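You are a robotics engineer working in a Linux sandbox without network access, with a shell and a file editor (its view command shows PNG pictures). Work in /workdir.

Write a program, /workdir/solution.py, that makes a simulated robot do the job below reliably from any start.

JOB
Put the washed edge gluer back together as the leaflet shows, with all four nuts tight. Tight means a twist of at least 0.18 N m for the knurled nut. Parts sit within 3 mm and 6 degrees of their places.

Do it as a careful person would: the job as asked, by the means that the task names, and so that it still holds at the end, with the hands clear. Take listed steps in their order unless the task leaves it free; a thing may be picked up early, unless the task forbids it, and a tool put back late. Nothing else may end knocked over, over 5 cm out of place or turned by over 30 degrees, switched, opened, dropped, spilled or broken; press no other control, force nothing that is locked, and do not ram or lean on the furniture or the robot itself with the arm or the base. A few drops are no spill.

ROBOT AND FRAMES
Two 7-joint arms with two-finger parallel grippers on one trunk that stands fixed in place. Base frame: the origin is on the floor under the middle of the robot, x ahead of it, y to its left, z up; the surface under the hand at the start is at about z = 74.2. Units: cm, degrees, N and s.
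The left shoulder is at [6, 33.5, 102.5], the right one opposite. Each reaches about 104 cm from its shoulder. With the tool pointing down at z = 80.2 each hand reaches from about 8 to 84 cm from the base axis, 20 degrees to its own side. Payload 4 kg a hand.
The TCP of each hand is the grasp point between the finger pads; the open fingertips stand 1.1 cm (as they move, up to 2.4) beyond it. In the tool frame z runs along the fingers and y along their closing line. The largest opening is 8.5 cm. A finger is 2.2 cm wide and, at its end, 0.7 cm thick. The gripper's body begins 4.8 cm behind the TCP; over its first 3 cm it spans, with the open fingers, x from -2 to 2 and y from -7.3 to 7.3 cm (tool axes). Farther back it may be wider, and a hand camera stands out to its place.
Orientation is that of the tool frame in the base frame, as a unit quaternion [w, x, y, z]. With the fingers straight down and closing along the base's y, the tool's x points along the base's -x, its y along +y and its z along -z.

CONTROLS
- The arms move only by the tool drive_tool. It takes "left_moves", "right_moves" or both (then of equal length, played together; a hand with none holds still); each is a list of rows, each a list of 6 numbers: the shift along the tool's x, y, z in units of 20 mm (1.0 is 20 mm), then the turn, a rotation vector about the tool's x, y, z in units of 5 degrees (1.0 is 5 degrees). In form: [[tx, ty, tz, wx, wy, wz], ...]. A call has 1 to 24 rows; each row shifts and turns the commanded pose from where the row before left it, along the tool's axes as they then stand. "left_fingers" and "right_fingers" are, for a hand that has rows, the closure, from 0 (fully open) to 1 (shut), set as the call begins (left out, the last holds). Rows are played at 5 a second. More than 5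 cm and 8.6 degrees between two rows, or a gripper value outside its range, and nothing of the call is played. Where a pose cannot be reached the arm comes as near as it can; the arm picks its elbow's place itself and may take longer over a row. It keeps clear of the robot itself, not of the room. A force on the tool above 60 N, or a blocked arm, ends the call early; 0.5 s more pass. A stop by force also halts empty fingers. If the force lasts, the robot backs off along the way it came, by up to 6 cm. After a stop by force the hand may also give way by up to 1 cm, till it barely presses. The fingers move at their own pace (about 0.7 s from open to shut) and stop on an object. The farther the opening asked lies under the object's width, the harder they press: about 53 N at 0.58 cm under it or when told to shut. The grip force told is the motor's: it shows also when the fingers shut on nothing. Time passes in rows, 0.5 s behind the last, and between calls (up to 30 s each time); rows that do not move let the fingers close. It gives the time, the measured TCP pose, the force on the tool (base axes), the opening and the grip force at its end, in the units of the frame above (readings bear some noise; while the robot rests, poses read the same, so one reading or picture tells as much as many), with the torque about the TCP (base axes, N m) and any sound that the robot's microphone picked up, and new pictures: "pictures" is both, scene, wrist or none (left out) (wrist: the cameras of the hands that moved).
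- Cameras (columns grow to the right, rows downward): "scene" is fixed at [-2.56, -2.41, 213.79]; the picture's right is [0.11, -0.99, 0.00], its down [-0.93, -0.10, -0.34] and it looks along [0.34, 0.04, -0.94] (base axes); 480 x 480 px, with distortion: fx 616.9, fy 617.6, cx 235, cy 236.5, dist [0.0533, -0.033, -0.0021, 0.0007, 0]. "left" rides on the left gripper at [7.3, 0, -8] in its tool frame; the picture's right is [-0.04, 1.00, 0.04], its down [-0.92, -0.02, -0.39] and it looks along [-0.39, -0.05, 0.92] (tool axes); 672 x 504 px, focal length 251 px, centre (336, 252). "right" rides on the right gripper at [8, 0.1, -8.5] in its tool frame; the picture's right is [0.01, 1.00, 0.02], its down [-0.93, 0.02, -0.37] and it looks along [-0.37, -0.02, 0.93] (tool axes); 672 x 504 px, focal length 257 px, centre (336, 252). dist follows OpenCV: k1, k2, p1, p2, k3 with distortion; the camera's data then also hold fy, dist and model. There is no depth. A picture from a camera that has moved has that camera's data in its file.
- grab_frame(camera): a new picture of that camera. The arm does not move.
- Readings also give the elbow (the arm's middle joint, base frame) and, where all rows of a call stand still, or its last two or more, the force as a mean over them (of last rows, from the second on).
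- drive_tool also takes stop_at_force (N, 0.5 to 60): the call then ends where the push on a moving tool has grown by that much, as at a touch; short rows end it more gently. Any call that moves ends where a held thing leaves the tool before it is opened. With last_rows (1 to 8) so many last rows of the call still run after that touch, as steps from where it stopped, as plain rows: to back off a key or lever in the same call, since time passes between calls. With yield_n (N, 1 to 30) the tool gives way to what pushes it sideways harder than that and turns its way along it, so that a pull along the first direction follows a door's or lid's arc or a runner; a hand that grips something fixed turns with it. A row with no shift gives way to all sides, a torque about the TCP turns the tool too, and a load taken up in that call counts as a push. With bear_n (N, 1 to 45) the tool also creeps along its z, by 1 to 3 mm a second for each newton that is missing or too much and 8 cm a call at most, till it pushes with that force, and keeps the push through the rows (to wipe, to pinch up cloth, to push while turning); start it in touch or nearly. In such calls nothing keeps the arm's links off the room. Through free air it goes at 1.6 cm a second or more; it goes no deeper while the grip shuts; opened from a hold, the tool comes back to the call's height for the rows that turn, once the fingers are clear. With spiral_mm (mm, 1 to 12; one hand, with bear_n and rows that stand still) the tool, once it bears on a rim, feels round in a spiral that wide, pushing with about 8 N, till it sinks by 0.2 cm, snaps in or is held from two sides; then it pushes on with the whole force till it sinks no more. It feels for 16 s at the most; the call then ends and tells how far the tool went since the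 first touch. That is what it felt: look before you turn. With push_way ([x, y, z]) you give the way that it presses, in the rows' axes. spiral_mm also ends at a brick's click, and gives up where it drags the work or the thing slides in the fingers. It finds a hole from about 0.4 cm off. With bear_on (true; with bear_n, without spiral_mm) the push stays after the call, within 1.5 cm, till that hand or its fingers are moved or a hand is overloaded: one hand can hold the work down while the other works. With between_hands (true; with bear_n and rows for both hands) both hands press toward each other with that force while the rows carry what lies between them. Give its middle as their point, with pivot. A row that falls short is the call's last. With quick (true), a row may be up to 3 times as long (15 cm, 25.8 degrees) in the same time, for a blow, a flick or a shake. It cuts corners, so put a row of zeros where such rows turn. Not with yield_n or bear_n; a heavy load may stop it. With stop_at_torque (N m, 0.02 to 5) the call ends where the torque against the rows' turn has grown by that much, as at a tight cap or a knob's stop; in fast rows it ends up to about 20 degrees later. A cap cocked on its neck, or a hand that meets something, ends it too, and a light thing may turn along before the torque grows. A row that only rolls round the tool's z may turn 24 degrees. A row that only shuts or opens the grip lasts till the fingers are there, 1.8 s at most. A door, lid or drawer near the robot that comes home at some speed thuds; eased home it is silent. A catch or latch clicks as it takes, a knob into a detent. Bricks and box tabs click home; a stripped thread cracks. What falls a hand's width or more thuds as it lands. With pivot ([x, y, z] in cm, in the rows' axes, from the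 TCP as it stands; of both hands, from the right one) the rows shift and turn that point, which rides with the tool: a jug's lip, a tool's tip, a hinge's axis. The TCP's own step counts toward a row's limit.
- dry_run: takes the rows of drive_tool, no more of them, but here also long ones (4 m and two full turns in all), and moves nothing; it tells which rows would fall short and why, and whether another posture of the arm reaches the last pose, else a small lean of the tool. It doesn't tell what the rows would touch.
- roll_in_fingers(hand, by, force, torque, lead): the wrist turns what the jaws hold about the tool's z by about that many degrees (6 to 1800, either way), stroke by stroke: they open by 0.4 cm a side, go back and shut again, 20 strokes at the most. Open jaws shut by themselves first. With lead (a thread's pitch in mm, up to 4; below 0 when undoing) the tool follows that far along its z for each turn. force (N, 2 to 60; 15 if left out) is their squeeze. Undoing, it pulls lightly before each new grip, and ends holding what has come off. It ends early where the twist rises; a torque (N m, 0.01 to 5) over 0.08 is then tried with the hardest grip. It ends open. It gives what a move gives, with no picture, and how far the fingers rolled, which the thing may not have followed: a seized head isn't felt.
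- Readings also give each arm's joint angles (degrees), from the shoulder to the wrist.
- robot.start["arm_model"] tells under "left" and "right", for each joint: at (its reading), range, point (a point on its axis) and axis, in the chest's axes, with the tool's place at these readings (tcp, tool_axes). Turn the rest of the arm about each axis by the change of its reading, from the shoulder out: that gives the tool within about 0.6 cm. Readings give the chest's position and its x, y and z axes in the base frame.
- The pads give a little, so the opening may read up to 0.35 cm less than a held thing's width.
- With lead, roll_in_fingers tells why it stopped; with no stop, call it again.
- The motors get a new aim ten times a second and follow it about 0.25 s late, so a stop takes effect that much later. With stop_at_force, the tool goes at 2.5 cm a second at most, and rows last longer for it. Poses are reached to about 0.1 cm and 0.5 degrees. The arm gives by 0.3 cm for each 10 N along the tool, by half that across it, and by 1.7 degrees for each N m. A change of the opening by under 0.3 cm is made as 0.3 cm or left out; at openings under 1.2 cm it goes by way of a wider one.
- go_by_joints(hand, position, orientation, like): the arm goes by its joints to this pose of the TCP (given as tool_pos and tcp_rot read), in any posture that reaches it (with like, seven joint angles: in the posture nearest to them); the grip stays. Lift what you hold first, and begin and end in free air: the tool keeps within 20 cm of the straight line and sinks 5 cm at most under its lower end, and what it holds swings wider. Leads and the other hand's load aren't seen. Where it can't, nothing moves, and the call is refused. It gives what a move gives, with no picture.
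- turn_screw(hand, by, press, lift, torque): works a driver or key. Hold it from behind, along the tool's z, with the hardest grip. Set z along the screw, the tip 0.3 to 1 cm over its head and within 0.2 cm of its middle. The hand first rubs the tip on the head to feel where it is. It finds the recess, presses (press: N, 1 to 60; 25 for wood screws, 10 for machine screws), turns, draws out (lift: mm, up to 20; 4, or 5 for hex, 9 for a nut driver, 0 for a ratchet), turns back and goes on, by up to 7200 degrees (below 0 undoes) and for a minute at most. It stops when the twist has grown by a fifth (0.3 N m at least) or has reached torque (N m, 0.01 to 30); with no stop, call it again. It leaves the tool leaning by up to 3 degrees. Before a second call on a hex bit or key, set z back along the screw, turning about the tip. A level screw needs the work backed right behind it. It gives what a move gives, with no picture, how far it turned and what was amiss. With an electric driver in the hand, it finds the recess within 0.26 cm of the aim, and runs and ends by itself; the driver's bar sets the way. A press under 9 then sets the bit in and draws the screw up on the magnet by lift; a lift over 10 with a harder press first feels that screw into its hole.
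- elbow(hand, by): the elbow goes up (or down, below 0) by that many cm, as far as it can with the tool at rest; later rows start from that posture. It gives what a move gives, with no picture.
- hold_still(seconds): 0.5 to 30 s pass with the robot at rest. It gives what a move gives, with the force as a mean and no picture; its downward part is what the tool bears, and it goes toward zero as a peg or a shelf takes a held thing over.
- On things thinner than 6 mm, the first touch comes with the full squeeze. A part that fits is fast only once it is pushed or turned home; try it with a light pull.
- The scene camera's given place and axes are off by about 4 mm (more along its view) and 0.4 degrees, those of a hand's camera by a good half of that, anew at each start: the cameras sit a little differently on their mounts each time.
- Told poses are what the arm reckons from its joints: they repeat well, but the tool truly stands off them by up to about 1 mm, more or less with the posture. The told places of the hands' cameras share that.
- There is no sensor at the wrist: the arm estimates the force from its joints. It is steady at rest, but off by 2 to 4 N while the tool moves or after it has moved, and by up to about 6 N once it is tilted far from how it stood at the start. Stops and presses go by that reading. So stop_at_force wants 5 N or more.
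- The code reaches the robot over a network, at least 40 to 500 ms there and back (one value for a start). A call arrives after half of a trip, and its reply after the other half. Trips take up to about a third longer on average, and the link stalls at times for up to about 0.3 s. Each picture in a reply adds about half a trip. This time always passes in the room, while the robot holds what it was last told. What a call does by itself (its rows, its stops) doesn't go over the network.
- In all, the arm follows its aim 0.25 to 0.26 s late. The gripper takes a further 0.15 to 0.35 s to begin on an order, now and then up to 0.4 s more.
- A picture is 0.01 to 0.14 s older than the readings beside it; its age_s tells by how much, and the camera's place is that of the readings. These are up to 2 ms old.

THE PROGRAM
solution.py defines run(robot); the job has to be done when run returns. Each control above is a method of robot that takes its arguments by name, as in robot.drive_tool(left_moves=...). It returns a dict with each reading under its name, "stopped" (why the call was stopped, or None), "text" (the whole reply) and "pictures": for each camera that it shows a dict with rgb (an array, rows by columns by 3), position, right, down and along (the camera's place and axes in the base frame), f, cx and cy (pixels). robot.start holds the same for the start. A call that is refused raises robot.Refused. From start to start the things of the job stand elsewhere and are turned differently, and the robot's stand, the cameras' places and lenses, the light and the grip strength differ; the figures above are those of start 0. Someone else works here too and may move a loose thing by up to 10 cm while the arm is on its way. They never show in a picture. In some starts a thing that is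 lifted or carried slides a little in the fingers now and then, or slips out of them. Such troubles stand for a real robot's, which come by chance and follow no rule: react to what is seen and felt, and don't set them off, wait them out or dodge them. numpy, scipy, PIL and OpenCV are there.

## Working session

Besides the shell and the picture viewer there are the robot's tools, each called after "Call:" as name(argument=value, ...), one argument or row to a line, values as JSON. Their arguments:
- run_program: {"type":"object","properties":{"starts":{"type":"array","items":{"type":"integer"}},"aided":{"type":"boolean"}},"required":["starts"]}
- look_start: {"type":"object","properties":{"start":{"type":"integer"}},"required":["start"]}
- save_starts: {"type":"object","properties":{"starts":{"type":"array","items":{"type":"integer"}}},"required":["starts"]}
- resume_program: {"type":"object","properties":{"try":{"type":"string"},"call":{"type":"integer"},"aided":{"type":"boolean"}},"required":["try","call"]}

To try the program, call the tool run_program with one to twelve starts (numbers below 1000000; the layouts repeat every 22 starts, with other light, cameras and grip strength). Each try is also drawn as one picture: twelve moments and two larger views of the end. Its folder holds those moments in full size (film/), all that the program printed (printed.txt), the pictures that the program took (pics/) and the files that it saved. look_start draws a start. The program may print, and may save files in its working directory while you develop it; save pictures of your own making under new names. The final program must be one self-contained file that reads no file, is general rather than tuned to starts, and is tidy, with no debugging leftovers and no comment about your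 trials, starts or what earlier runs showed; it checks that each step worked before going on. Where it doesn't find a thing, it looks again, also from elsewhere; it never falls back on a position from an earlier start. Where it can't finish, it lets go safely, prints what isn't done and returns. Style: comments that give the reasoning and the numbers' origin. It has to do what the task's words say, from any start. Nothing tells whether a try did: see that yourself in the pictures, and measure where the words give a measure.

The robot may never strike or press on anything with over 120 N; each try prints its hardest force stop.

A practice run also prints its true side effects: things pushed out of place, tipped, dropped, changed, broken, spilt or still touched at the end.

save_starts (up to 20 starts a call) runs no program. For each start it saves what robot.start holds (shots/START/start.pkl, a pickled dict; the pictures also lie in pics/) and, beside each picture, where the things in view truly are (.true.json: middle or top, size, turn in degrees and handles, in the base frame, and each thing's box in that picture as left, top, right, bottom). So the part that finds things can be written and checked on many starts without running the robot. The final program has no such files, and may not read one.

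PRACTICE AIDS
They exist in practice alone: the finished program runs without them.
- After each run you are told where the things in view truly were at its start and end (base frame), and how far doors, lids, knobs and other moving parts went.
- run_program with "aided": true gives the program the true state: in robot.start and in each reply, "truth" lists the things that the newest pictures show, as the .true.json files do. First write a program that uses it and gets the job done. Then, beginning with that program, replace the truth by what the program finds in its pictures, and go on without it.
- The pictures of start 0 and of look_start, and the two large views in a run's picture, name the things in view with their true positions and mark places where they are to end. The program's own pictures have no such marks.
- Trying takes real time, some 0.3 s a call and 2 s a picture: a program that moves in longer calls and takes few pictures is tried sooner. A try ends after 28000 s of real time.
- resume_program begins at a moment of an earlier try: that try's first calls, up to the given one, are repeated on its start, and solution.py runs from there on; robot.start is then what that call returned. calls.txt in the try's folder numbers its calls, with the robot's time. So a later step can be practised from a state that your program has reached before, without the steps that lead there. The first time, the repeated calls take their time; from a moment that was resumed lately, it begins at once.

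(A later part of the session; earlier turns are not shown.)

```bash
cd /workdir && ls -la . src runs | head -100 && cat src/10_geom.py src/20_shapes.py
```

```text
.:
total 120
drwxr-xr-x  8 agent agent  4096 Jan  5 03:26 .
drwxr-xr-x 22 root  root   4096 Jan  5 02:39 ..
-rw-r--r--  1 agent agent  2076 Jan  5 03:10 base.py
-rw-r--r--  1 agent agent  7778 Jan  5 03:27 cal.pkl
-rw-r--r--  1 agent agent 11097 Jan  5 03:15 dev0.py
-rw-r--r--  1 agent agent  1547 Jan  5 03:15 fr.pkl
-rw-r--r--  1 agent agent  1281 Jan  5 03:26 lib.py
-rw-r--r--  1 agent agent   768 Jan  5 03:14 mont.py
drwxr-xr-x  2 agent agent  4096 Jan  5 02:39 pics
drwxr-xr-x 18 agent agent  4096 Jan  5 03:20 runs
drwxr-xr-x 41 agent agent  4096 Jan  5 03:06 shots
-rw-r--r--  1 agent agent  6130 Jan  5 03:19 solution.py
drwxr-xr-x  2 agent agent  4096 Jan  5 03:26 src
drwxr-xr-x  3 agent agent  4096 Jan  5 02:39 start0
-rw-r--r--  1 agent agent   715 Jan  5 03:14 t1.py
-rw-r--r--  1 agent agent   592 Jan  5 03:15 t2.py
-rw-r--r--  1 agent agent  2305 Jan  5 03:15 t3.py
-rw-r--r--  1 agent agent  1396 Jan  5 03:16 t4.py
-rw-r--r--  1 agent agent   914 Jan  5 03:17 t5.py
-rw-r--r--  1 agent agent   763 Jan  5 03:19 t6.py
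-rw-r--r--  1 agent agent  2018 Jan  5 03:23 t7.py
-rw-r--r--  1 agent agent  3076 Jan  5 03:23 t8.py
-rw-r--r--  1 agent agent  1026 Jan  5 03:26 t9.py
-rw-r--r--  1 agent agent   261 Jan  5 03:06 tr.py
drwxr-xr-x  2 agent agent  4096 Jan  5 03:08 v

runs:
total 72
drwxr-xr-x 18 agent agent 4096 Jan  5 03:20 .
drwxr-xr-x  8 agent agent 4096 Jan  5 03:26 ..
drwxr-xr-x  3 agent agent 4096 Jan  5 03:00 002_start1
drwxr-xr-x  4 agent agent 4096 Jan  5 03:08 004_start0
drwxr-xr-x  4 agent agent 4096 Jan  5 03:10 005_start0
drwxr-xr-x  4 agent agent 4096 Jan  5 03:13 006_start0
drwxr-xr-x  4 agent agent 4096 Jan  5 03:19 007_start0
drwxr-xr-x  4 agent agent 4096 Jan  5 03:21 008_start0
drwxr-xr-x  4 agent agent 4096 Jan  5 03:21 008_start1
drwxr-xr-x  4 agent agent 4096 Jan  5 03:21 008_start10
drwxr-xr-x  4 agent agent 4096 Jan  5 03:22 008_start2
drwxr-xr-x  4 agent agent 4096 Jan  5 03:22 008_start3
drwxr-xr-x  4 agent agent 4096 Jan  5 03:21 008_start4
drwxr-xr-x  4 agent agent 4096 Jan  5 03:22 008_start5
drwxr-xr-x  4 agent agent 4096 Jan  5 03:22 008_start6
drwxr-xr-x  4 agent agent 4096 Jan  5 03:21 008_start7
drwxr-xr-x  4 agent agent 4096 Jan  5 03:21 008_start8
drwxr-xr-x  4 agent agent 4096 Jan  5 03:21 008_start9

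src:
total 52
drwxr-xr-x 2 agent agent  4096 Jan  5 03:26 .
drwxr-xr-x 8 agent agent  4096 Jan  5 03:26 ..
-rw-r--r-- 1 agent agent  1578 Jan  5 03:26 10_geom.py
-rw-r--r-- 1 agent agent 10272 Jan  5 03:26 20_shapes.py
-rw-r--r-- 1 agent agent  4771 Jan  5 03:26 30_kinds.py
-rw-r--r-- 1 agent agent 14745 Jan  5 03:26 40_vision.py
-rw-r--r-- 1 agent agent  2913 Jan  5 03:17 50_arm.py
import dataclasses
import functools
import itertools

import cv2
import numpy as np
from scipy import ndimage
from scipy.spatial.transform import Rotation

# ----------------------------------------------------------------------------------------------
# Poses: 4 x 4 matrices, lengths in cm, angles in degrees
# ----------------------------------------------------------------------------------------------
X, Y, Z = np.eye(3)


def turn(vector):
    return Rotation.from_rotvec(vector, degrees=True).as_matrix()


def turn_vector(matrix):
    return Rotation.from_matrix(matrix).as_rotvec(degrees=True)


def pose(position=(0, 0, 0), rotation=np.eye(3)):
    matrix = np.eye(4)
    matrix[:3, :3], matrix[:3, 3] = rotation, position
    return matrix


def spun(vector):
    return pose(rotation=turn(vector))


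def inverse(matrix):
    return pose(-matrix[:3, :3].T @ matrix[:3, 3], matrix[:3, :3].T)


def apply(matrix, points):
    return np.asarray(points, float) @ matrix[:3, :3].T + matrix[:3, 3]


def raised(matrix, height):
    return pose(height * Z) @ matrix


def unit(vectors):
    return vectors / np.maximum(np.linalg.norm(vectors, axis=-1, keepdims=True), 1e-9)


def wrap(angle):
    return (angle + 180) % 360 - 180


def heading(vector):
    return np.degrees(np.arctan2(vector[1], vector[0]))


def angle_between(a, b):
    return np.degrees(np.arccos(np.clip(unit(a) @ unit(b), -1, 1)))


def gap(a, b):
    """Distance and angle between two poses."""
    return np.linalg.norm(a[:3, 3] - b[:3, 3]), np.linalg.norm(turn_vector(a[:3, :3].T @ b[:3, :3]))


# ----------------------------------------------------------------------------------------------
# Shapes. The gluer's measures were triangulated from hand-camera pictures and are given for a
# base plate of 17 x 21 cm; all parts share one scale factor, which is measured on the frame.
# ----------------------------------------------------------------------------------------------
class Shape:
    """A thing as boxes and rods, which hide and collide, and as points along its sharp edges."""

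    def __init__(self, scale=1.0, step=0.16):
        self.scale, self.step = scale, step
        self.boxes, self.rods, self.paints = [], [], []
        self.points, self.tangents = np.zeros((0, 3)), np.zeros((0, 3))

    def _add(self, points, tangents):
        self.points = np.vstack([self.points, points * self.scale])
        self.tangents = np.vstack([self.tangents, np.broadcast_to(tangents, points.shape)])

    def _along(self, length, least=1):
        count = max(least, int(length / self.step))
        return (np.arange(count)[:, None] + 0.5) / count

    def line(self, start, end):
        way = np.subtract(end, start, dtype=float)
        self._add(start + way * self._along(np.linalg.norm(way)), unit(way))
        return self

    def ring(self, axis, centre, radius, arc=(0, 360)):
        start, end = np.radians(arc)
        angle = start + (end - start) * self._along((end - start) * radius, 16)
        u, v = np.eye(3)[(axis + 1) % 3], np.eye(3)[(axis + 2) % 3]
        self._add(centre + radius * (np.cos(angle) * u + np.sin(angle) * v), np.cos(angle) * v - np.sin(angle) * u)
        return self

    def box(self, xs, ys, zs, edges=True):
        spans = np.sort([xs, ys, zs]).astype(float)
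        self.boxes.append(spans.T * self.scale)
        for axis in range(3 * edges):
            for a, b in itertools.product(spans[(axis + 1) % 3], spans[(axis + 2) % 3]):
                self.line(*(np.roll([end, a, b], axis) for end in spans[axis]))
        return self

    def rod(self, axis, centre, radius, span, rims=(0, 1)):
        self.rods.append((axis, np.multiply(centre, self.scale), radius * self.scale, np.multiply(span, self.scale)))
        for end in rims:
            self.ring(axis, centre + np.eye(3)[axis] * span[end], radius)
        return self

    def groove(self, xs, z, arc, radius=0.56):
        """A half-round seat for a roller's shaft, across a face at height z."""
        x, y, height = (self.points / self.scale).T
        keep = (x < min(xs) - 0.01) | (x > max(xs) + 0.01) | (np.hypot(y, height - z) > radius)
        self.points, self.tangents = self.points[keep], self.tangents[keep]
        for x, y in zip(xs, (-radius, radius)):
            self.ring(0, (x, 0, z), radius, arc).line((xs[0], y, z), (xs[1], y, z))
        return self

    def paint(self, colour, xs, ys, zs):
        """Marks a block inside the thing whose picture must have this colour."""
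        self.paints.append((colour, np.transpose([xs, ys, zs]) * self.scale))
        return self

    def outline(self, eye):
        """The edge points that can be seen from eye, with their directions."""
        points, tangents = [self.points], [self.tangents]
        for axis, centre, radius, span in self.rods:
            way = np.eye(3)[axis]
            out = (eye - centre) * (1 - way)
            cosine = min(radius / max(np.linalg.norm(out), 1e-6), 1.0)
            along = span[0] + (span[1] - span[0]) * self._along(span[1] - span[0])
            for side in (-1, 1):
                limb = cosine * unit(out) + side * np.sqrt(1 - cosine ** 2) * np.cross(way, unit(out))
                points.append(centre + radius * limb + along * way)
                tangents.append(np.broadcast_to(way, points[-1].shape))
        points, tangents = np.vstack(points), np.vstack(tangents)
        seen = ~self.hides(points, eye, -0.02)
        return points[seen], tangents[seen]

    def hides(self, points, eye, margin):
        """Which points have the shape, grown by margin, between them and eye."""
        ray = eye - points
        ray[np.abs(ray) < 1e-9] = 1e-9
        hidden = np.zeros(len(points), bool)
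        for low, high in self.boxes:
            a, b = (low - margin - points) / ray, (high + margin - points) / ray
            hidden |= np.minimum(a, b).max(1).clip(0) < np.maximum(a, b).min(1).clip(None, 1)
        for axis, centre, radius, span in self.rods:
            start, way = np.delete(points - centre, axis, 1), np.delete(ray, axis, 1)
            square, half = (way ** 2).sum(1), (start * way).sum(1)
            root = np.sqrt((half ** 2 - square * ((start ** 2).sum(1) - (radius + margin) ** 2)).clip(0))
            ends = (span + [-margin, margin] - points[:, [axis]]) / ray[:, [axis]]
            hidden |= (np.maximum((-half - root) / square, ends.min(1)).clip(0)
                       < np.minimum((root - half) / square, ends.max(1)).clip(None, 1))
        return hidden

    def distance(self, points):
        """About how far each point lies outside the shape; below 0 inside."""
        found = [np.maximum(low - points, points - high).max(1) for low, high in self.boxes]
        for axis, centre, radius, span in self.rods:
            across = np.linalg.norm(np.delete(points - centre, axis, 1), axis=1) - radius
            found.append(np.max([across, span[0] - points[:, axis], points[:, axis] - span[1]], axis=0))
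        return np.min(found, axis=0)


def both(half):
    return -half, half


def lattice(low, high, step):
    axes = [np.linspace(a, b, int(np.ceil((b - a) / step)) + 1) for a, b in zip(low, high)]
    return np.stack(np.meshgrid(*axes, indexing="ij"), -1).reshape(-1, len(axes))


def finger_tip(width):
    """How far the fingertips stand beyond the TCP: they swing on 5.75 cm links, from 1.1 cm when open."""
    return np.sqrt(5.75 ** 2 - (width / 2 - 0.55) ** 2) - 3.3


@functools.lru_cache(None)
def gripper_shape(width, with_camera=False):
    shape, half, tip = Shape(step=0.35), width / 2, finger_tip(width)
    for side in (-1, 1):
        # Pad, finger, knuckle and links as (half breadth, inner y, outer y, z from, z to).
        for x, inner, outer, low, high in ((1.1, half, half + 0.72, tip - 3.75, tip),
                                           (0.8, half, half + 1.35, tip - 4.2, tip - 0.55),
                                           (1.4, half, half + 3.1, tip - 6.0, tip - 4.1),
                                           (2.0, 0.5, half + 3.7, -7.0, tip - 6.0)):
            shape.box(both(x), (side * inner, side * outer), (low, high))
    shape.box(both(2.0), both(max(6.4, half + 3)), (-9.5, -6.0))
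    if with_camera:
        shape.box((-5.3, 4.6), both(4.6), (-20, -8.2)).box((4.6, 10.2), both(2.0), (-20, -6.8))
    return shape


def pads_shape(width):
    """The edges of the open finger pads that the hand's own camera sees."""
    shape = Shape(step=0.1)
    for side in (-1, 1):
        inner, outer = side * (width / 2 + 0.01), side * (width / 2 + 0.74)
        shape.line((1.02, outer, -2.4), (1.02, outer, 0.7)).line((-1.08, inner, -2), (-1.08, inner, 0.7))
        shape.line((-0.7, inner, 1.1), (0.7, inner, 1.1))
        shape.line((1.02, inner + side * 0.2, -2.57), (1.02, outer - side * 0.1, -2.57))
    return shape


# The frame's axes: x along the rollers toward the handwheel, y from the feed table to the
# delivery table, z up from the bench.
PLATE_TOP, CHEEK_TOP, PEDESTAL_TOP, POCKET_FLOOR, STUD_TOP = 1.33, 5.05, 6.31, 4.54, 10.86
STUD_X, STUD_Y, PIN_X, PIN_YS, WIPER_Y = 6.3, 2.6, -1.9, (6.31, 8.81), 3.35
FEED_PIN_TOP, DELIVERY_PIN_TOP = 8.38, 7.11


def frame_shape(scale):
    shape = Shape(scale, 0.25).box(both(8.5), both(10.5), (0, PLATE_TOP))
    for side, pin_top in ((-1, FEED_PIN_TOP), (1, DELIVERY_PIN_TOP)):
        cheek, pocket = (side * 5.52, side * 7.08), (side * 4.23, side * 5.0)
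        shape.box(cheek, both(3.48), (PLATE_TOP, CHEEK_TOP)).groove(cheek, CHEEK_TOP, (180, 360))
        for end in (-1, 1):
            stud = np.array([side * STUD_X, end * STUD_Y, 0])
            shape.rod(2, stud, 0.28, (CHEEK_TOP, STUD_TOP - 0.15), rims=[0])
            shape.ring(2, stud + STUD_TOP * Z, 0.2).ring(2, stud + 9.82 * Z, 0.29)
            shape.box((side * 2.31, side * 3.3), (end * 2.97, end * 3.5), (PLATE_TOP, 1.9))
        shape.box((side * 3.87, side * 4.42), both(1.2), (PLATE_TOP, 1.9))
        # The wiper's pocket: a post, the two prongs of its fork and an end stop.
        shape.box(pocket, (2.3, 4.4), (PLATE_TOP, POCKET_FLOOR), edges=False)
        shape.box(pocket, (2.3, 2.57), (PLATE_TOP, 5.46)).box(pocket, (4.13, 4.4), (PLATE_TOP, 5.46))
        shape.box((side * 5.11, side * 5.43), (3.65, 4.4), (PLATE_TOP, 5.46))
        shape.box((side * 1.94, -side * 2.44), (side * 5.57, side * 9.57), (PLATE_TOP, PEDESTAL_TOP))
        for y in PIN_YS:
            pin = np.array([PIN_X, side * y, 0])
            shape.rod(2, pin, 0.22, (PEDESTAL_TOP, pin_top - 0.1), rims=[0]).ring(2, pin + pin_top * Z, 0.12)
    return shape


def drilled_bar(scale, size, holes, radius, colour):
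    half = np.divide(size, 2)
    shape = Shape(scale).box(*map(both, half)).paint(colour, *map(both, half))
    for (x, y), z in itertools.product(holes, both(half[2])):
        shape.ring(2, (x, y, z), radius)
    return shape


def pan_shape(scale):
    shape = Shape(scale).box(both(3.6), both(2.7), (-1.5, -1.3), edges=False)
    for side in (-1, 1):
        shape.box((side * 3.55, side * 3.8), both(2.7), both(1.5), edges=False)
        shape.box(both(3.6), (side * 2.65, side * 2.9), both(1.5), edges=False)
        # Only the straight stretches of rim and foot: the corners are round.
        for x, y, z in ((3.8, 2.9, 1.5), (3.55, 2.65, 1.5), (3.8, 2.9, -1.5)):
            shape.line((side * x, -2.4, z), (side * x, 2.4, z)).line((-3.3, side * y, z), (3.3, side * y, z))
    return shape.paint("grey", both(3.75), both(2.85), both(1.5))


def roller_shape(scale, radius, colour, shaft_end):
    centre = np.zeros(3)
    shape = Shape(scale).rod(0, centre, radius, both(2.8)).rod(0, centre, 0.42, (-7.5, shaft_end))
    for side in (-1, 1):
        shape.rod(0, centre, 0.7, np.sort([side * 5.0, side * 5.3]), rims=[])
    return shape.paint(colour, both(2.8), both(0.95 * radius), both(0.3 * radius))
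```

```bash
cd /workdir && cat src/30_kinds.py src/40_vision.py
```

```text
# ----------------------------------------------------------------------------------------------
# The parts, in the leaflet's order
# ----------------------------------------------------------------------------------------------
@dataclasses.dataclass(eq=False)
class Kind:
    """One sort of part. Its origin is its body's middle; seated, its axes are the frame's."""

    name: str
    shape: Shape
    size: np.ndarray  # of the body that the fingers take
    seats: np.ndarray  # where the origin belongs, one row for each part of this sort
    grips: list  # (axis that the fingers close along, point for the fingertips) that fit at the seat
    entry: float  # how far above its seat the part first meets the gluer
    same: list  # the turns that leave it as it was
    round_axis: int = None  # any turn about this axis leaves it as it was, too


@dataclasses.dataclass(eq=False)
class Part:
    kind: Kind
    pose: np.ndarray = None  # in the base frame, while it lies loose and its place is known
    seat: np.ndarray = None  # in the frame's axes, once it is fitted


def make_kinds(scale):
    def kind(name, shape, size, seats, grips, entry, same=(), round_axis=None):
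        return Kind(name, shape, np.multiply(size, scale), np.multiply(seats, scale),
                    [(axis, np.multiply(point, scale)) for axis, point in grips], entry * scale,
                    [np.eye(4)] + [spun(180 * axis) for axis in same], round_axis)

    block, cap, nut, guide = (1.6, 7, 3.67), (1.6, 7, 1.4), (2.6, 2.6, 1.2), (1.4, 4.8, 1.8)
    feed, delivery, wiper = (5.6, 7.6, 0.8), (5.6, 8.4, 0.8), (10, 0.94, 1.6)
    block_top = CHEEK_TOP + block[2]
    cap_top = block_top + cap[2]
    stud_holes, pins = [(0, y) for y in both(STUD_Y)], np.mean(PIN_YS)
    centre, above, below = np.zeros(3), (180, 360), (0, 180)

    glue_roller = roller_shape(scale, 2.2, "grey", 8.0).rod(0, centre, 2.56, (8.0, 8.9))
    glue_roller.paint("dark", (8.0, 8.9), both(2.3), both(1.0))
    wiper_shape = drilled_bar(scale, wiper, [], 0, "blue").box(both(3.0), (-1.06, -0.47), (-0.8, -0.5))
    block_shape = drilled_bar(scale, block, stud_holes, 0.38, "bronze")
    block_shape.groove(both(0.8), block[2] / 2, above).groove(both(0.8), -block[2] / 2, below)
    cap_shape = drilled_bar(scale, cap, stud_holes, 0.38, "dark").groove(both(0.8), -cap[2] / 2, below)
    nut_shape = Shape(scale, 0.1).rod(2, centre, 1.25, both(0.6)).ring(2, 0.6 * Z, 0.36).ring(2, -0.6 * Z, 0.36)
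    nut_shape.paint("brass", both(1.1), both(1.1), both(0.6))

    return [
        kind("glue pan", pan_shape(scale), (7.6, 5.8, 3), [(0, 0, PLATE_TOP + 1.5)],
             [(1, (0, 0, 0.2))], 4.2, [Z]),
        # The fingertips end 0.65 cm under the drum's axis, just short of the pan's rim.
        kind("glue roller", glue_roller, (5.6, 4.4, 4.4), [(0, 0, CHEEK_TOP)],
             [(1, (0.7, 0, -0.6))], 2.0, round_axis=0),
        # Its lip lies against the drum, which leaves room for a finger only at the very top.
        kind("glue wiper", wiper_shape, wiper, [(0, WIPER_Y, POCKET_FLOOR + 0.8)],
             [(1, (0, 0, 0.2))], 2.0),
        # The fingertips stay above the handwheel, which reaches to 1.1 cm under the block's top.
        kind("bearing block", block_shape, block, [(x, 0, CHEEK_TOP + block[2] / 2) for x in both(STUD_X)],
             [(0, (0, 0, 0.9))], STUD_TOP - CHEEK_TOP, [X, Y, Z]),
        kind("pressure roller", roller_shape(scale, 1.38, "red", 7.5), (5.6, 2.8, 2.8), [(0, 0, block_top)],
             [(1, (0, 0, -0.85))], 0.9, [Z], round_axis=0),
        # Taken off-centre, so that the fingers pass beside the shaft that the cap covers.
        kind("bearing cap", cap_shape, cap, [(x, 0, block_top + cap[2] / 2) for x in both(STUD_X)],
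             [(0, (0, y, -0.4)) for y in both(2.1)], STUD_TOP - block_top, [Z]),
        kind("knurled nut", nut_shape, nut, [(x, y, cap_top + 0.6) for x in both(STUD_X) for y in both(STUD_Y)],
             [(axis, (0, 0, -0.35)) for axis in (0, 1)], STUD_TOP - cap_top, [X], round_axis=2),
        # The tables are taken outward of their middles, away from the nuts.
        kind("delivery table", drilled_bar(scale, delivery, [(PIN_X, y - 6.61) for y in PIN_YS], 0.31, "yellow"),
             delivery, [(0, 6.61, PEDESTAL_TOP + 0.4)], [(0, (0, 0.5, -0.22))], 1.0),
        kind("feed table", drilled_bar(scale, feed, [(PIN_X, 6.2 - y) for y in PIN_YS], 0.31, "grey"),
             feed, [(0, -6.2, PEDESTAL_TOP + 0.4)], [(0, (0, -0.8, -0.22))], FEED_PIN_TOP - PEDESTAL_TOP),
        kind("side guide", drilled_bar(scale, guide, [(0, y - pins) for y in PIN_YS], 0.3, "orange"),
             guide, [(PIN_X, -pins, PEDESTAL_TOP + 1.7)], [(0, (0, 0, -0.5))], FEED_PIN_TOP - PEDESTAL_TOP - 0.8,
             [X, Y, Z]),
    ]


# ----------------------------------------------------------------------------------------------
# Seeing: colours tell about where a part is, its edges tell exactly where
# ----------------------------------------------------------------------------------------------
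# Colours are told relative to the bench's green, which takes out the light's and the camera's
# cast: red and blue are log ratios against green, light is the log of the brightness.
COLOURS = {
    "bench": lambda red, blue, light: (np.abs(red) < 0.05) & (np.abs(blue) < 0.07) & (light > -0.8),
    "green": lambda red, blue, light: (red < -0.06) & (blue < 0.12),
    "grey": lambda red, blue, light: (red > 0.055) & (red < 0.26) & (blue > -0.14) & (light > -0.6),
    "dark": lambda red, blue, light: (red > 0.0) & (red < 0.26) & (blue > -0.05) & (light < -0.2)
    & ((red > 0.055) | (light < -0.7)),
    "blue": lambda red, blue, light: (blue > 0.24) & (red < 0.08),
    "red": lambda red, blue, light: (red > 0.45) & (blue > -0.35 * red),
    "orange": lambda red, blue, light: (red > 0.38) & (blue < 0.05),
    "bronze": lambda red, blue, light: (red > 0.16) & (red < 0.85) & (blue < -0.14),
    "yellow": lambda red, blue, light: (red > 0.06) & (red < 0.6) & (blue < -0.2 - 0.5 * red),
    # Brass glares white where it mirrors a lamp.
    "brass": lambda red, blue, light: (red > 0.06) & (red < 0.6) & ((blue < -0.14) | (light > 0.4)),
}


class Camera:
    """A hand camera: its told place on the tool, the measured correction to that, and the bench's colour."""

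    def __init__(self, picture, tool):
        self.mount = inverse(tool) @ told_pose(picture)
        self.correction = np.eye(4)
        self.bench = None


def told_pose(picture):
    return pose(picture["position"], turn(turn_vector(np.c_[picture["right"], picture["down"], picture["along"]])))


class View:
    """One picture of a hand camera."""

    def __init__(self, picture, camera, width):
        self.camera, self.told, self.width = camera, told_pose(picture), width
        self.tool = self.told @ inverse(camera.mount)
        self.focal, self.centre = picture["f"], np.array([picture["cx"], picture["cy"]]) - 0.5
        self.rgb = np.asarray(picture["rgb"])
        self.size = np.array(self.rgb.shape[1::-1])
        # Brightness and two colour differences; the second parts steel from the bench.
        mix = np.array([[0.3, 0.6, 0.1], [1.5, -1.5, 0], [0, -0.7, 0.7]], np.float32)
        self.channels = cv2.GaussianBlur(self.rgb.astype(np.float32), (0, 0), 0.6) @ mix.T
        self.grain = 1 + np.median(np.linalg.norm(np.diff(self.channels[:260:4], axis=1), axis=2))
        self.masks = {}

    @property
    def pose(self):
        return self.told @ self.camera.correction

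    @property
    def eye(self):
        return self.pose[:3, 3]

    def tones(self):
        logs = np.log(cv2.GaussianBlur(self.rgb.astype(np.float32), (0, 0), 0.9) + 4)
        return np.dstack([logs[..., 0] - logs[..., 1], logs[..., 2] - logs[..., 1], logs.mean(2)])

    def past_hand(self):
        """Mask of the pixels that the gripper does not cover."""
        pixels = lattice((0, 0), self.size, 4)
        far = apply(self.camera.mount @ self.camera.correction,
                    30 * np.c_[(pixels - self.centre) / self.focal, np.ones(len(pixels))])
        hidden = gripper_shape(round(self.width, 1)).hides(far, apply(inverse(self.tool), self.eye), 0.12)
        clear = ~hidden.reshape(self.size // 4 + 1).T
        return cv2.resize(clear.astype(np.float32), tuple(self.size)) > 0.9

    def mask(self, colour):
        if colour not in self.masks:
            self.masks[colour] = COLOURS[colour](*np.moveaxis(self.tones - self.camera.bench, 2, 0))
        return self.masks[colour]

    def project(self, points):
        local = apply(inverse(self.pose), points)
        return self.centre + self.focal * local[..., :2] / np.maximum(local[..., 2:], 0.1)

    def pixels(self, points):
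        """Index of each point's pixel, and whether the point is in the picture, past the gripper."""
        exact = self.project(points)
        column, row = np.rint(np.clip(exact, 0, self.size - 1)).astype(int).T
        return (row, column), ((exact > 2) & (exact < self.size - 3)).all(1) & self.past_hand[row, column]

    def shows(self, points, others=()):
        """Which points are in the picture and behind none of the others, which are (shape, pose)."""
        shown = self.pixels(points)[1]
        for shape, where in others:
            back = inverse(where)
            shown[shown] = ~shape.hides(apply(back, points[shown]), apply(back, self.eye), 0.04)
        return shown

    def nearest_edges(self, pixels, normals, reach):
        """Along each normal, the offset of the best edge within reach (pixels), and its weight from 0 to 1."""
        offsets = np.arange(-reach - 1, reach + 1.01, 0.5)
        lines = pixels[:, None] + offsets[:, None] * normals[:, None]
        aside = (normals @ [[0, 1], [-1, 0]])[:, None]
        profile = sum(cv2.remap(self.channels, (lines + k * aside).astype(np.float32), None, cv2.INTER_CUBIC,
                                borderMode=cv2.BORDER_REPLICATE) for k in (-1, 0, 1)) / 3
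        slope = np.linalg.norm(profile[:, 2:] - profile[:, :-2], axis=2)
        middle, offsets = slope[:, 1:-1], offsets[2:-2]
        strength = (middle - 1.5 * self.grain).clip(0) * (middle >= slope[:, :-2]) * (middle > slope[:, 2:])
        best = (np.sqrt(strength) * np.exp(-(offsets / reach) ** 2)).argmax(1)
        rows = np.arange(len(best))
        a, b, c = (slope[rows, best + k] for k in range(3))
        peak = offsets[best] + (0.25 * (a - c) / np.minimum(a - 2 * b + c, -1e-6)).clip(-0.5, 0.5)
        return peak, strength[rows, best] / (strength[rows, best] + 2 * self.grain)

    def edges(self, shape, where, reach, others=()):
        """Matches the shape's outline to the picture.

        Gives the edge points, how each one's picture moves for a shift of the point (pixels
        per cm), how far off the edge was found (pixels), and the weight of that find.
        """
        points, tangents = shape.outline(apply(inverse(where), self.eye))
        points, tangents = apply(where, points), tangents @ where[:3, :3].T
        shown = self.shows(points, others)
        points, tangents = points[shown], tangents[shown]
        if not len(points):
            return points, points, np.zeros(0), np.zeros(0)
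        return (points, *self.match(points, tangents, reach))

    def match(self, points, tangents, reach):
        pixels, local = self.project(points), apply(inverse(self.pose), points)
        normals = unit(self.project(points + 0.01 * tangents) - pixels) @ [[0, 1], [-1, 0]]
        rates = np.c_[normals, -(normals * local[:, :2]).sum(1) / local[:, 2]] * self.focal / local[:, 2:]
        offsets, weights = self.nearest_edges(pixels, normals, reach)
        # An edge that runs toward the camera crowds its points into a few pixels.
        spread = np.linalg.norm(np.cross(tangents, unit(points - self.eye)), axis=1)
        return rates @ self.pose[:3, :3].T, offsets, weights * spread


def robust_step(jacobian, offsets, weights, reach, spread, so_far):
    """One least-squares step that ignores stray edges; spread is how far each unknown may be off."""
    step, prior = np.zeros(len(spread)), 1 / np.maximum(spread, 1e-5) ** 2
    for _ in range(5):
        weight = weights / (1 + ((offsets - jacobian @ step) / (0.4 * reach)) ** 2) ** 2
        step = np.linalg.solve(jacobian.T @ (jacobian * weight[:, None]) + np.diag(prior),
                               jacobian.T @ (weight * offsets) - prior * so_far)
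    return step


def motion_jacobian(points, rates, axes):
    """Pixels for each cm and degree that the points move along and about the given axes."""
    rates = rates @ axes[:3, :3]
    return np.c_[rates, np.radians(np.cross(apply(inverse(axes), points), rates))]


def moved(axes, motion):
    return axes @ pose(motion[:3], turn(motion[3:6])) @ inverse(axes)


def fit(shape, start, views, spread, reaches=(6, 4, 3, 2, 2), others=(), axes=None):
    """The pose near start at which the shape's edges lie on the pictures' edges.

    spread gives the freedom along and about the axes, by default the base's through the shape's origin.
    """
    axes = pose(start[:3, 3]) if axes is None else axes
    motion = np.zeros(6)
    for reach in reaches:
        found = [view.edges(shape, moved(axes, motion) @ start, reach, others) for view in views]
        points, rates, offsets, weights = map(np.concatenate, zip(*found))
        motion += robust_step(motion_jacobian(points, rates, axes), offsets, weights, reach, spread, motion)
    return moved(axes, motion) @ start


def edge_support(shape, where, views, others=()):
    """The share of the shape's outline that has an edge of the pictures on it."""
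    _, _, offsets, weights = map(np.concatenate, zip(*(view.edges(shape, where, 2, others) for view in views)))
    return ((weights > 0.15) & (np.abs(offsets) < 1.2)).sum() / (len(offsets) + 5)


def likeness(shape, where, views, others=()):
    """From 0 to 1: edges on the outline, the right colours within it and other colours around it."""
    inside, outside = [], []
    for view, (colour, (low, high)) in itertools.product(views, shape.paints):
        points = apply(where, lattice(low + 0.2, high - 0.2, 0.6))
        inside.append(view.mask(colour)[view.pixels(points)[0]][view.shows(points, others)])
        points = apply(where, lattice(low - 0.7, high + 0.7, 0.7))
        behind, back = points + 6 * unit(points - view.eye), inverse(where)
        clear = view.shows(behind, others) & ~shape.hides(apply(back, behind), apply(back, view.eye), 0.3)
        outside.append(view.mask(colour)[view.pixels(points)[0]][clear])
    inside, outside = np.concatenate(inside), np.concatenate(outside)
    contrast = inside.sum() / (len(inside) + 1) - outside.sum() / (len(outside) + 1)
    return np.sqrt(max(contrast, 0) * edge_support(shape, where, views, others))


def calibrate(camera, views, frame, scale):
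    """Measures the camera's true mounting, with the frame and the finger pads as targets.

    Gives the frame's pose and scale as this hand sees them.
    """
    spread = np.r_[2, 2, 2, 0.05, 0.05, 5, [0.5] * 3, [0.3] * 3, 0.05]
    for reach in (8, 6, 6, 4, 4, 3, 3, 2, 2, 2):
        shape, rows = frame_shape(scale), []
        for view in views:
            points, rates, offsets, weights = view.edges(shape, frame, reach)
            growth = (rates * (points - frame[:3, 3])).sum(1) / scale
            rows.append((np.c_[motion_jacobian(points, rates, pose(frame[:3, 3])),
                               -motion_jacobian(points, rates, view.pose), growth], offsets, weights))
            pads = pads_shape(view.width)
            points = apply(view.tool, pads.points)
            # The pads are three times nearer than the bench, so an error moves them farther.
            rates, offsets, weights = view.match(points, pads.tangents @ view.tool[:3, :3].T, 2 * reach - 2)
            rows.append((np.c_[np.zeros((len(points), 6)), -motion_jacobian(points, rates, view.pose),
                               np.zeros(len(points))], offsets, 0.3 * weights))
        step = robust_step(*map(np.concatenate, zip(*rows)), reach, spread, 0)
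        frame = moved(pose(frame[:3, 3]), step) @ frame
        camera.correction = camera.correction @ pose(step[6:9], turn(step[9:12]))
        scale += step[12]
    return frame, scale


class Plan:
    """Several pictures laid over one another on level planes, as a map of an area of the bench."""

    CELL = 0.2

    def __init__(self, views, low, high):
        self.views, self.low = views, np.asarray(low, float)
        self.cells = np.rint(np.subtract(high, low) / self.CELL).astype(int) + 1
        self.ground = self.low + self.CELL * np.indices(self.cells).reshape(2, -1).T

    def layer(self, colour, height):
        """For each cell the share of the pictures that show this colour at this height; near ones count more."""
        points = np.c_[self.ground, np.full(len(self.ground), height)]
        votes, total = 0, 1e-12
        for view in self.views:
            index, shown = view.pixels(points)
            weight = shown / ((points - view.eye) ** 2).sum(1) ** 2
            votes, total = votes + weight * view.mask(colour)[index], total + weight
        return (votes / total).reshape(self.cells).astype(np.float32)

    def matches(self, shape, rest, height, count):
        """The poses at which the shape's painted blocks, lying as rest and turned level, fit the map best."""
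        blocks = []
        for colour, corners in shape.paints:
            low, high = np.sort(apply(rest, corners), axis=0)
            blocks.append((self.layer(colour, height + (low[2] + high[2]) / 2) ** 2, low[:2], high[:2]))
        half = int(max(np.hypot(*np.maximum(-low, high)) + 1.2 for _, low, high in blocks) / self.CELL)
        around = self.CELL * (np.moveaxis(np.indices((2 * half + 1,) * 2), 0, 2) - half)
        best, best_yaw = np.full(self.cells, -1.0), np.zeros(self.cells)
        for yaw in range(0, 180 * len(blocks), 6):
            local, score = around @ turn(yaw * Z)[:2, :2], 0
            for layer, low, high in blocks:
                out = np.maximum(low - local, local - high).max(2)
                inside, rim = out < 0, (out > 0.3) & (out < 0.9)
                score += cv2.filter2D(layer, -1, inside / inside.sum() - rim / rim.sum()) / len(blocks)
            best_yaw[score > best] = yaw
            best = np.maximum(best, score)
        peaks = np.argwhere((best == ndimage.maximum_filter(best, 13)) & (best > 0.2))
        peaks = sorted(map(tuple, peaks), key=lambda cell: -best[cell])[:count]
        return [pose([*(self.low + self.CELL * np.array(cell)), height], turn(best_yaw[cell] * Z)) @ rest
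                for cell in peaks]


def nearest_views(views, point, count):
    """The pictures that show the surroundings of the point from nearest by."""
    near = point + 2.5 * np.array([X, -X, Y, -Y])
    return sorted(views, key=lambda view: np.linalg.norm(view.eye - point) + 100 * (~view.shows(near)).mean())[:count]


def bench_colour(views, height):
    """The commonest hue of the work area, with its brightness."""
    points = lattice((35, -40, height), (70, 30, height), 0.5)
    tones = np.vstack([view.tones[index][shown] for view in views for index, shown in [view.pixels(points)]])
    colour = np.median(tones, axis=0)
    for limit in (0.1, 0.05, 0.05):
        colour = np.median(tones[np.linalg.norm((tones - colour)[:, :2], axis=1) < limit], axis=0)
    return colour
```

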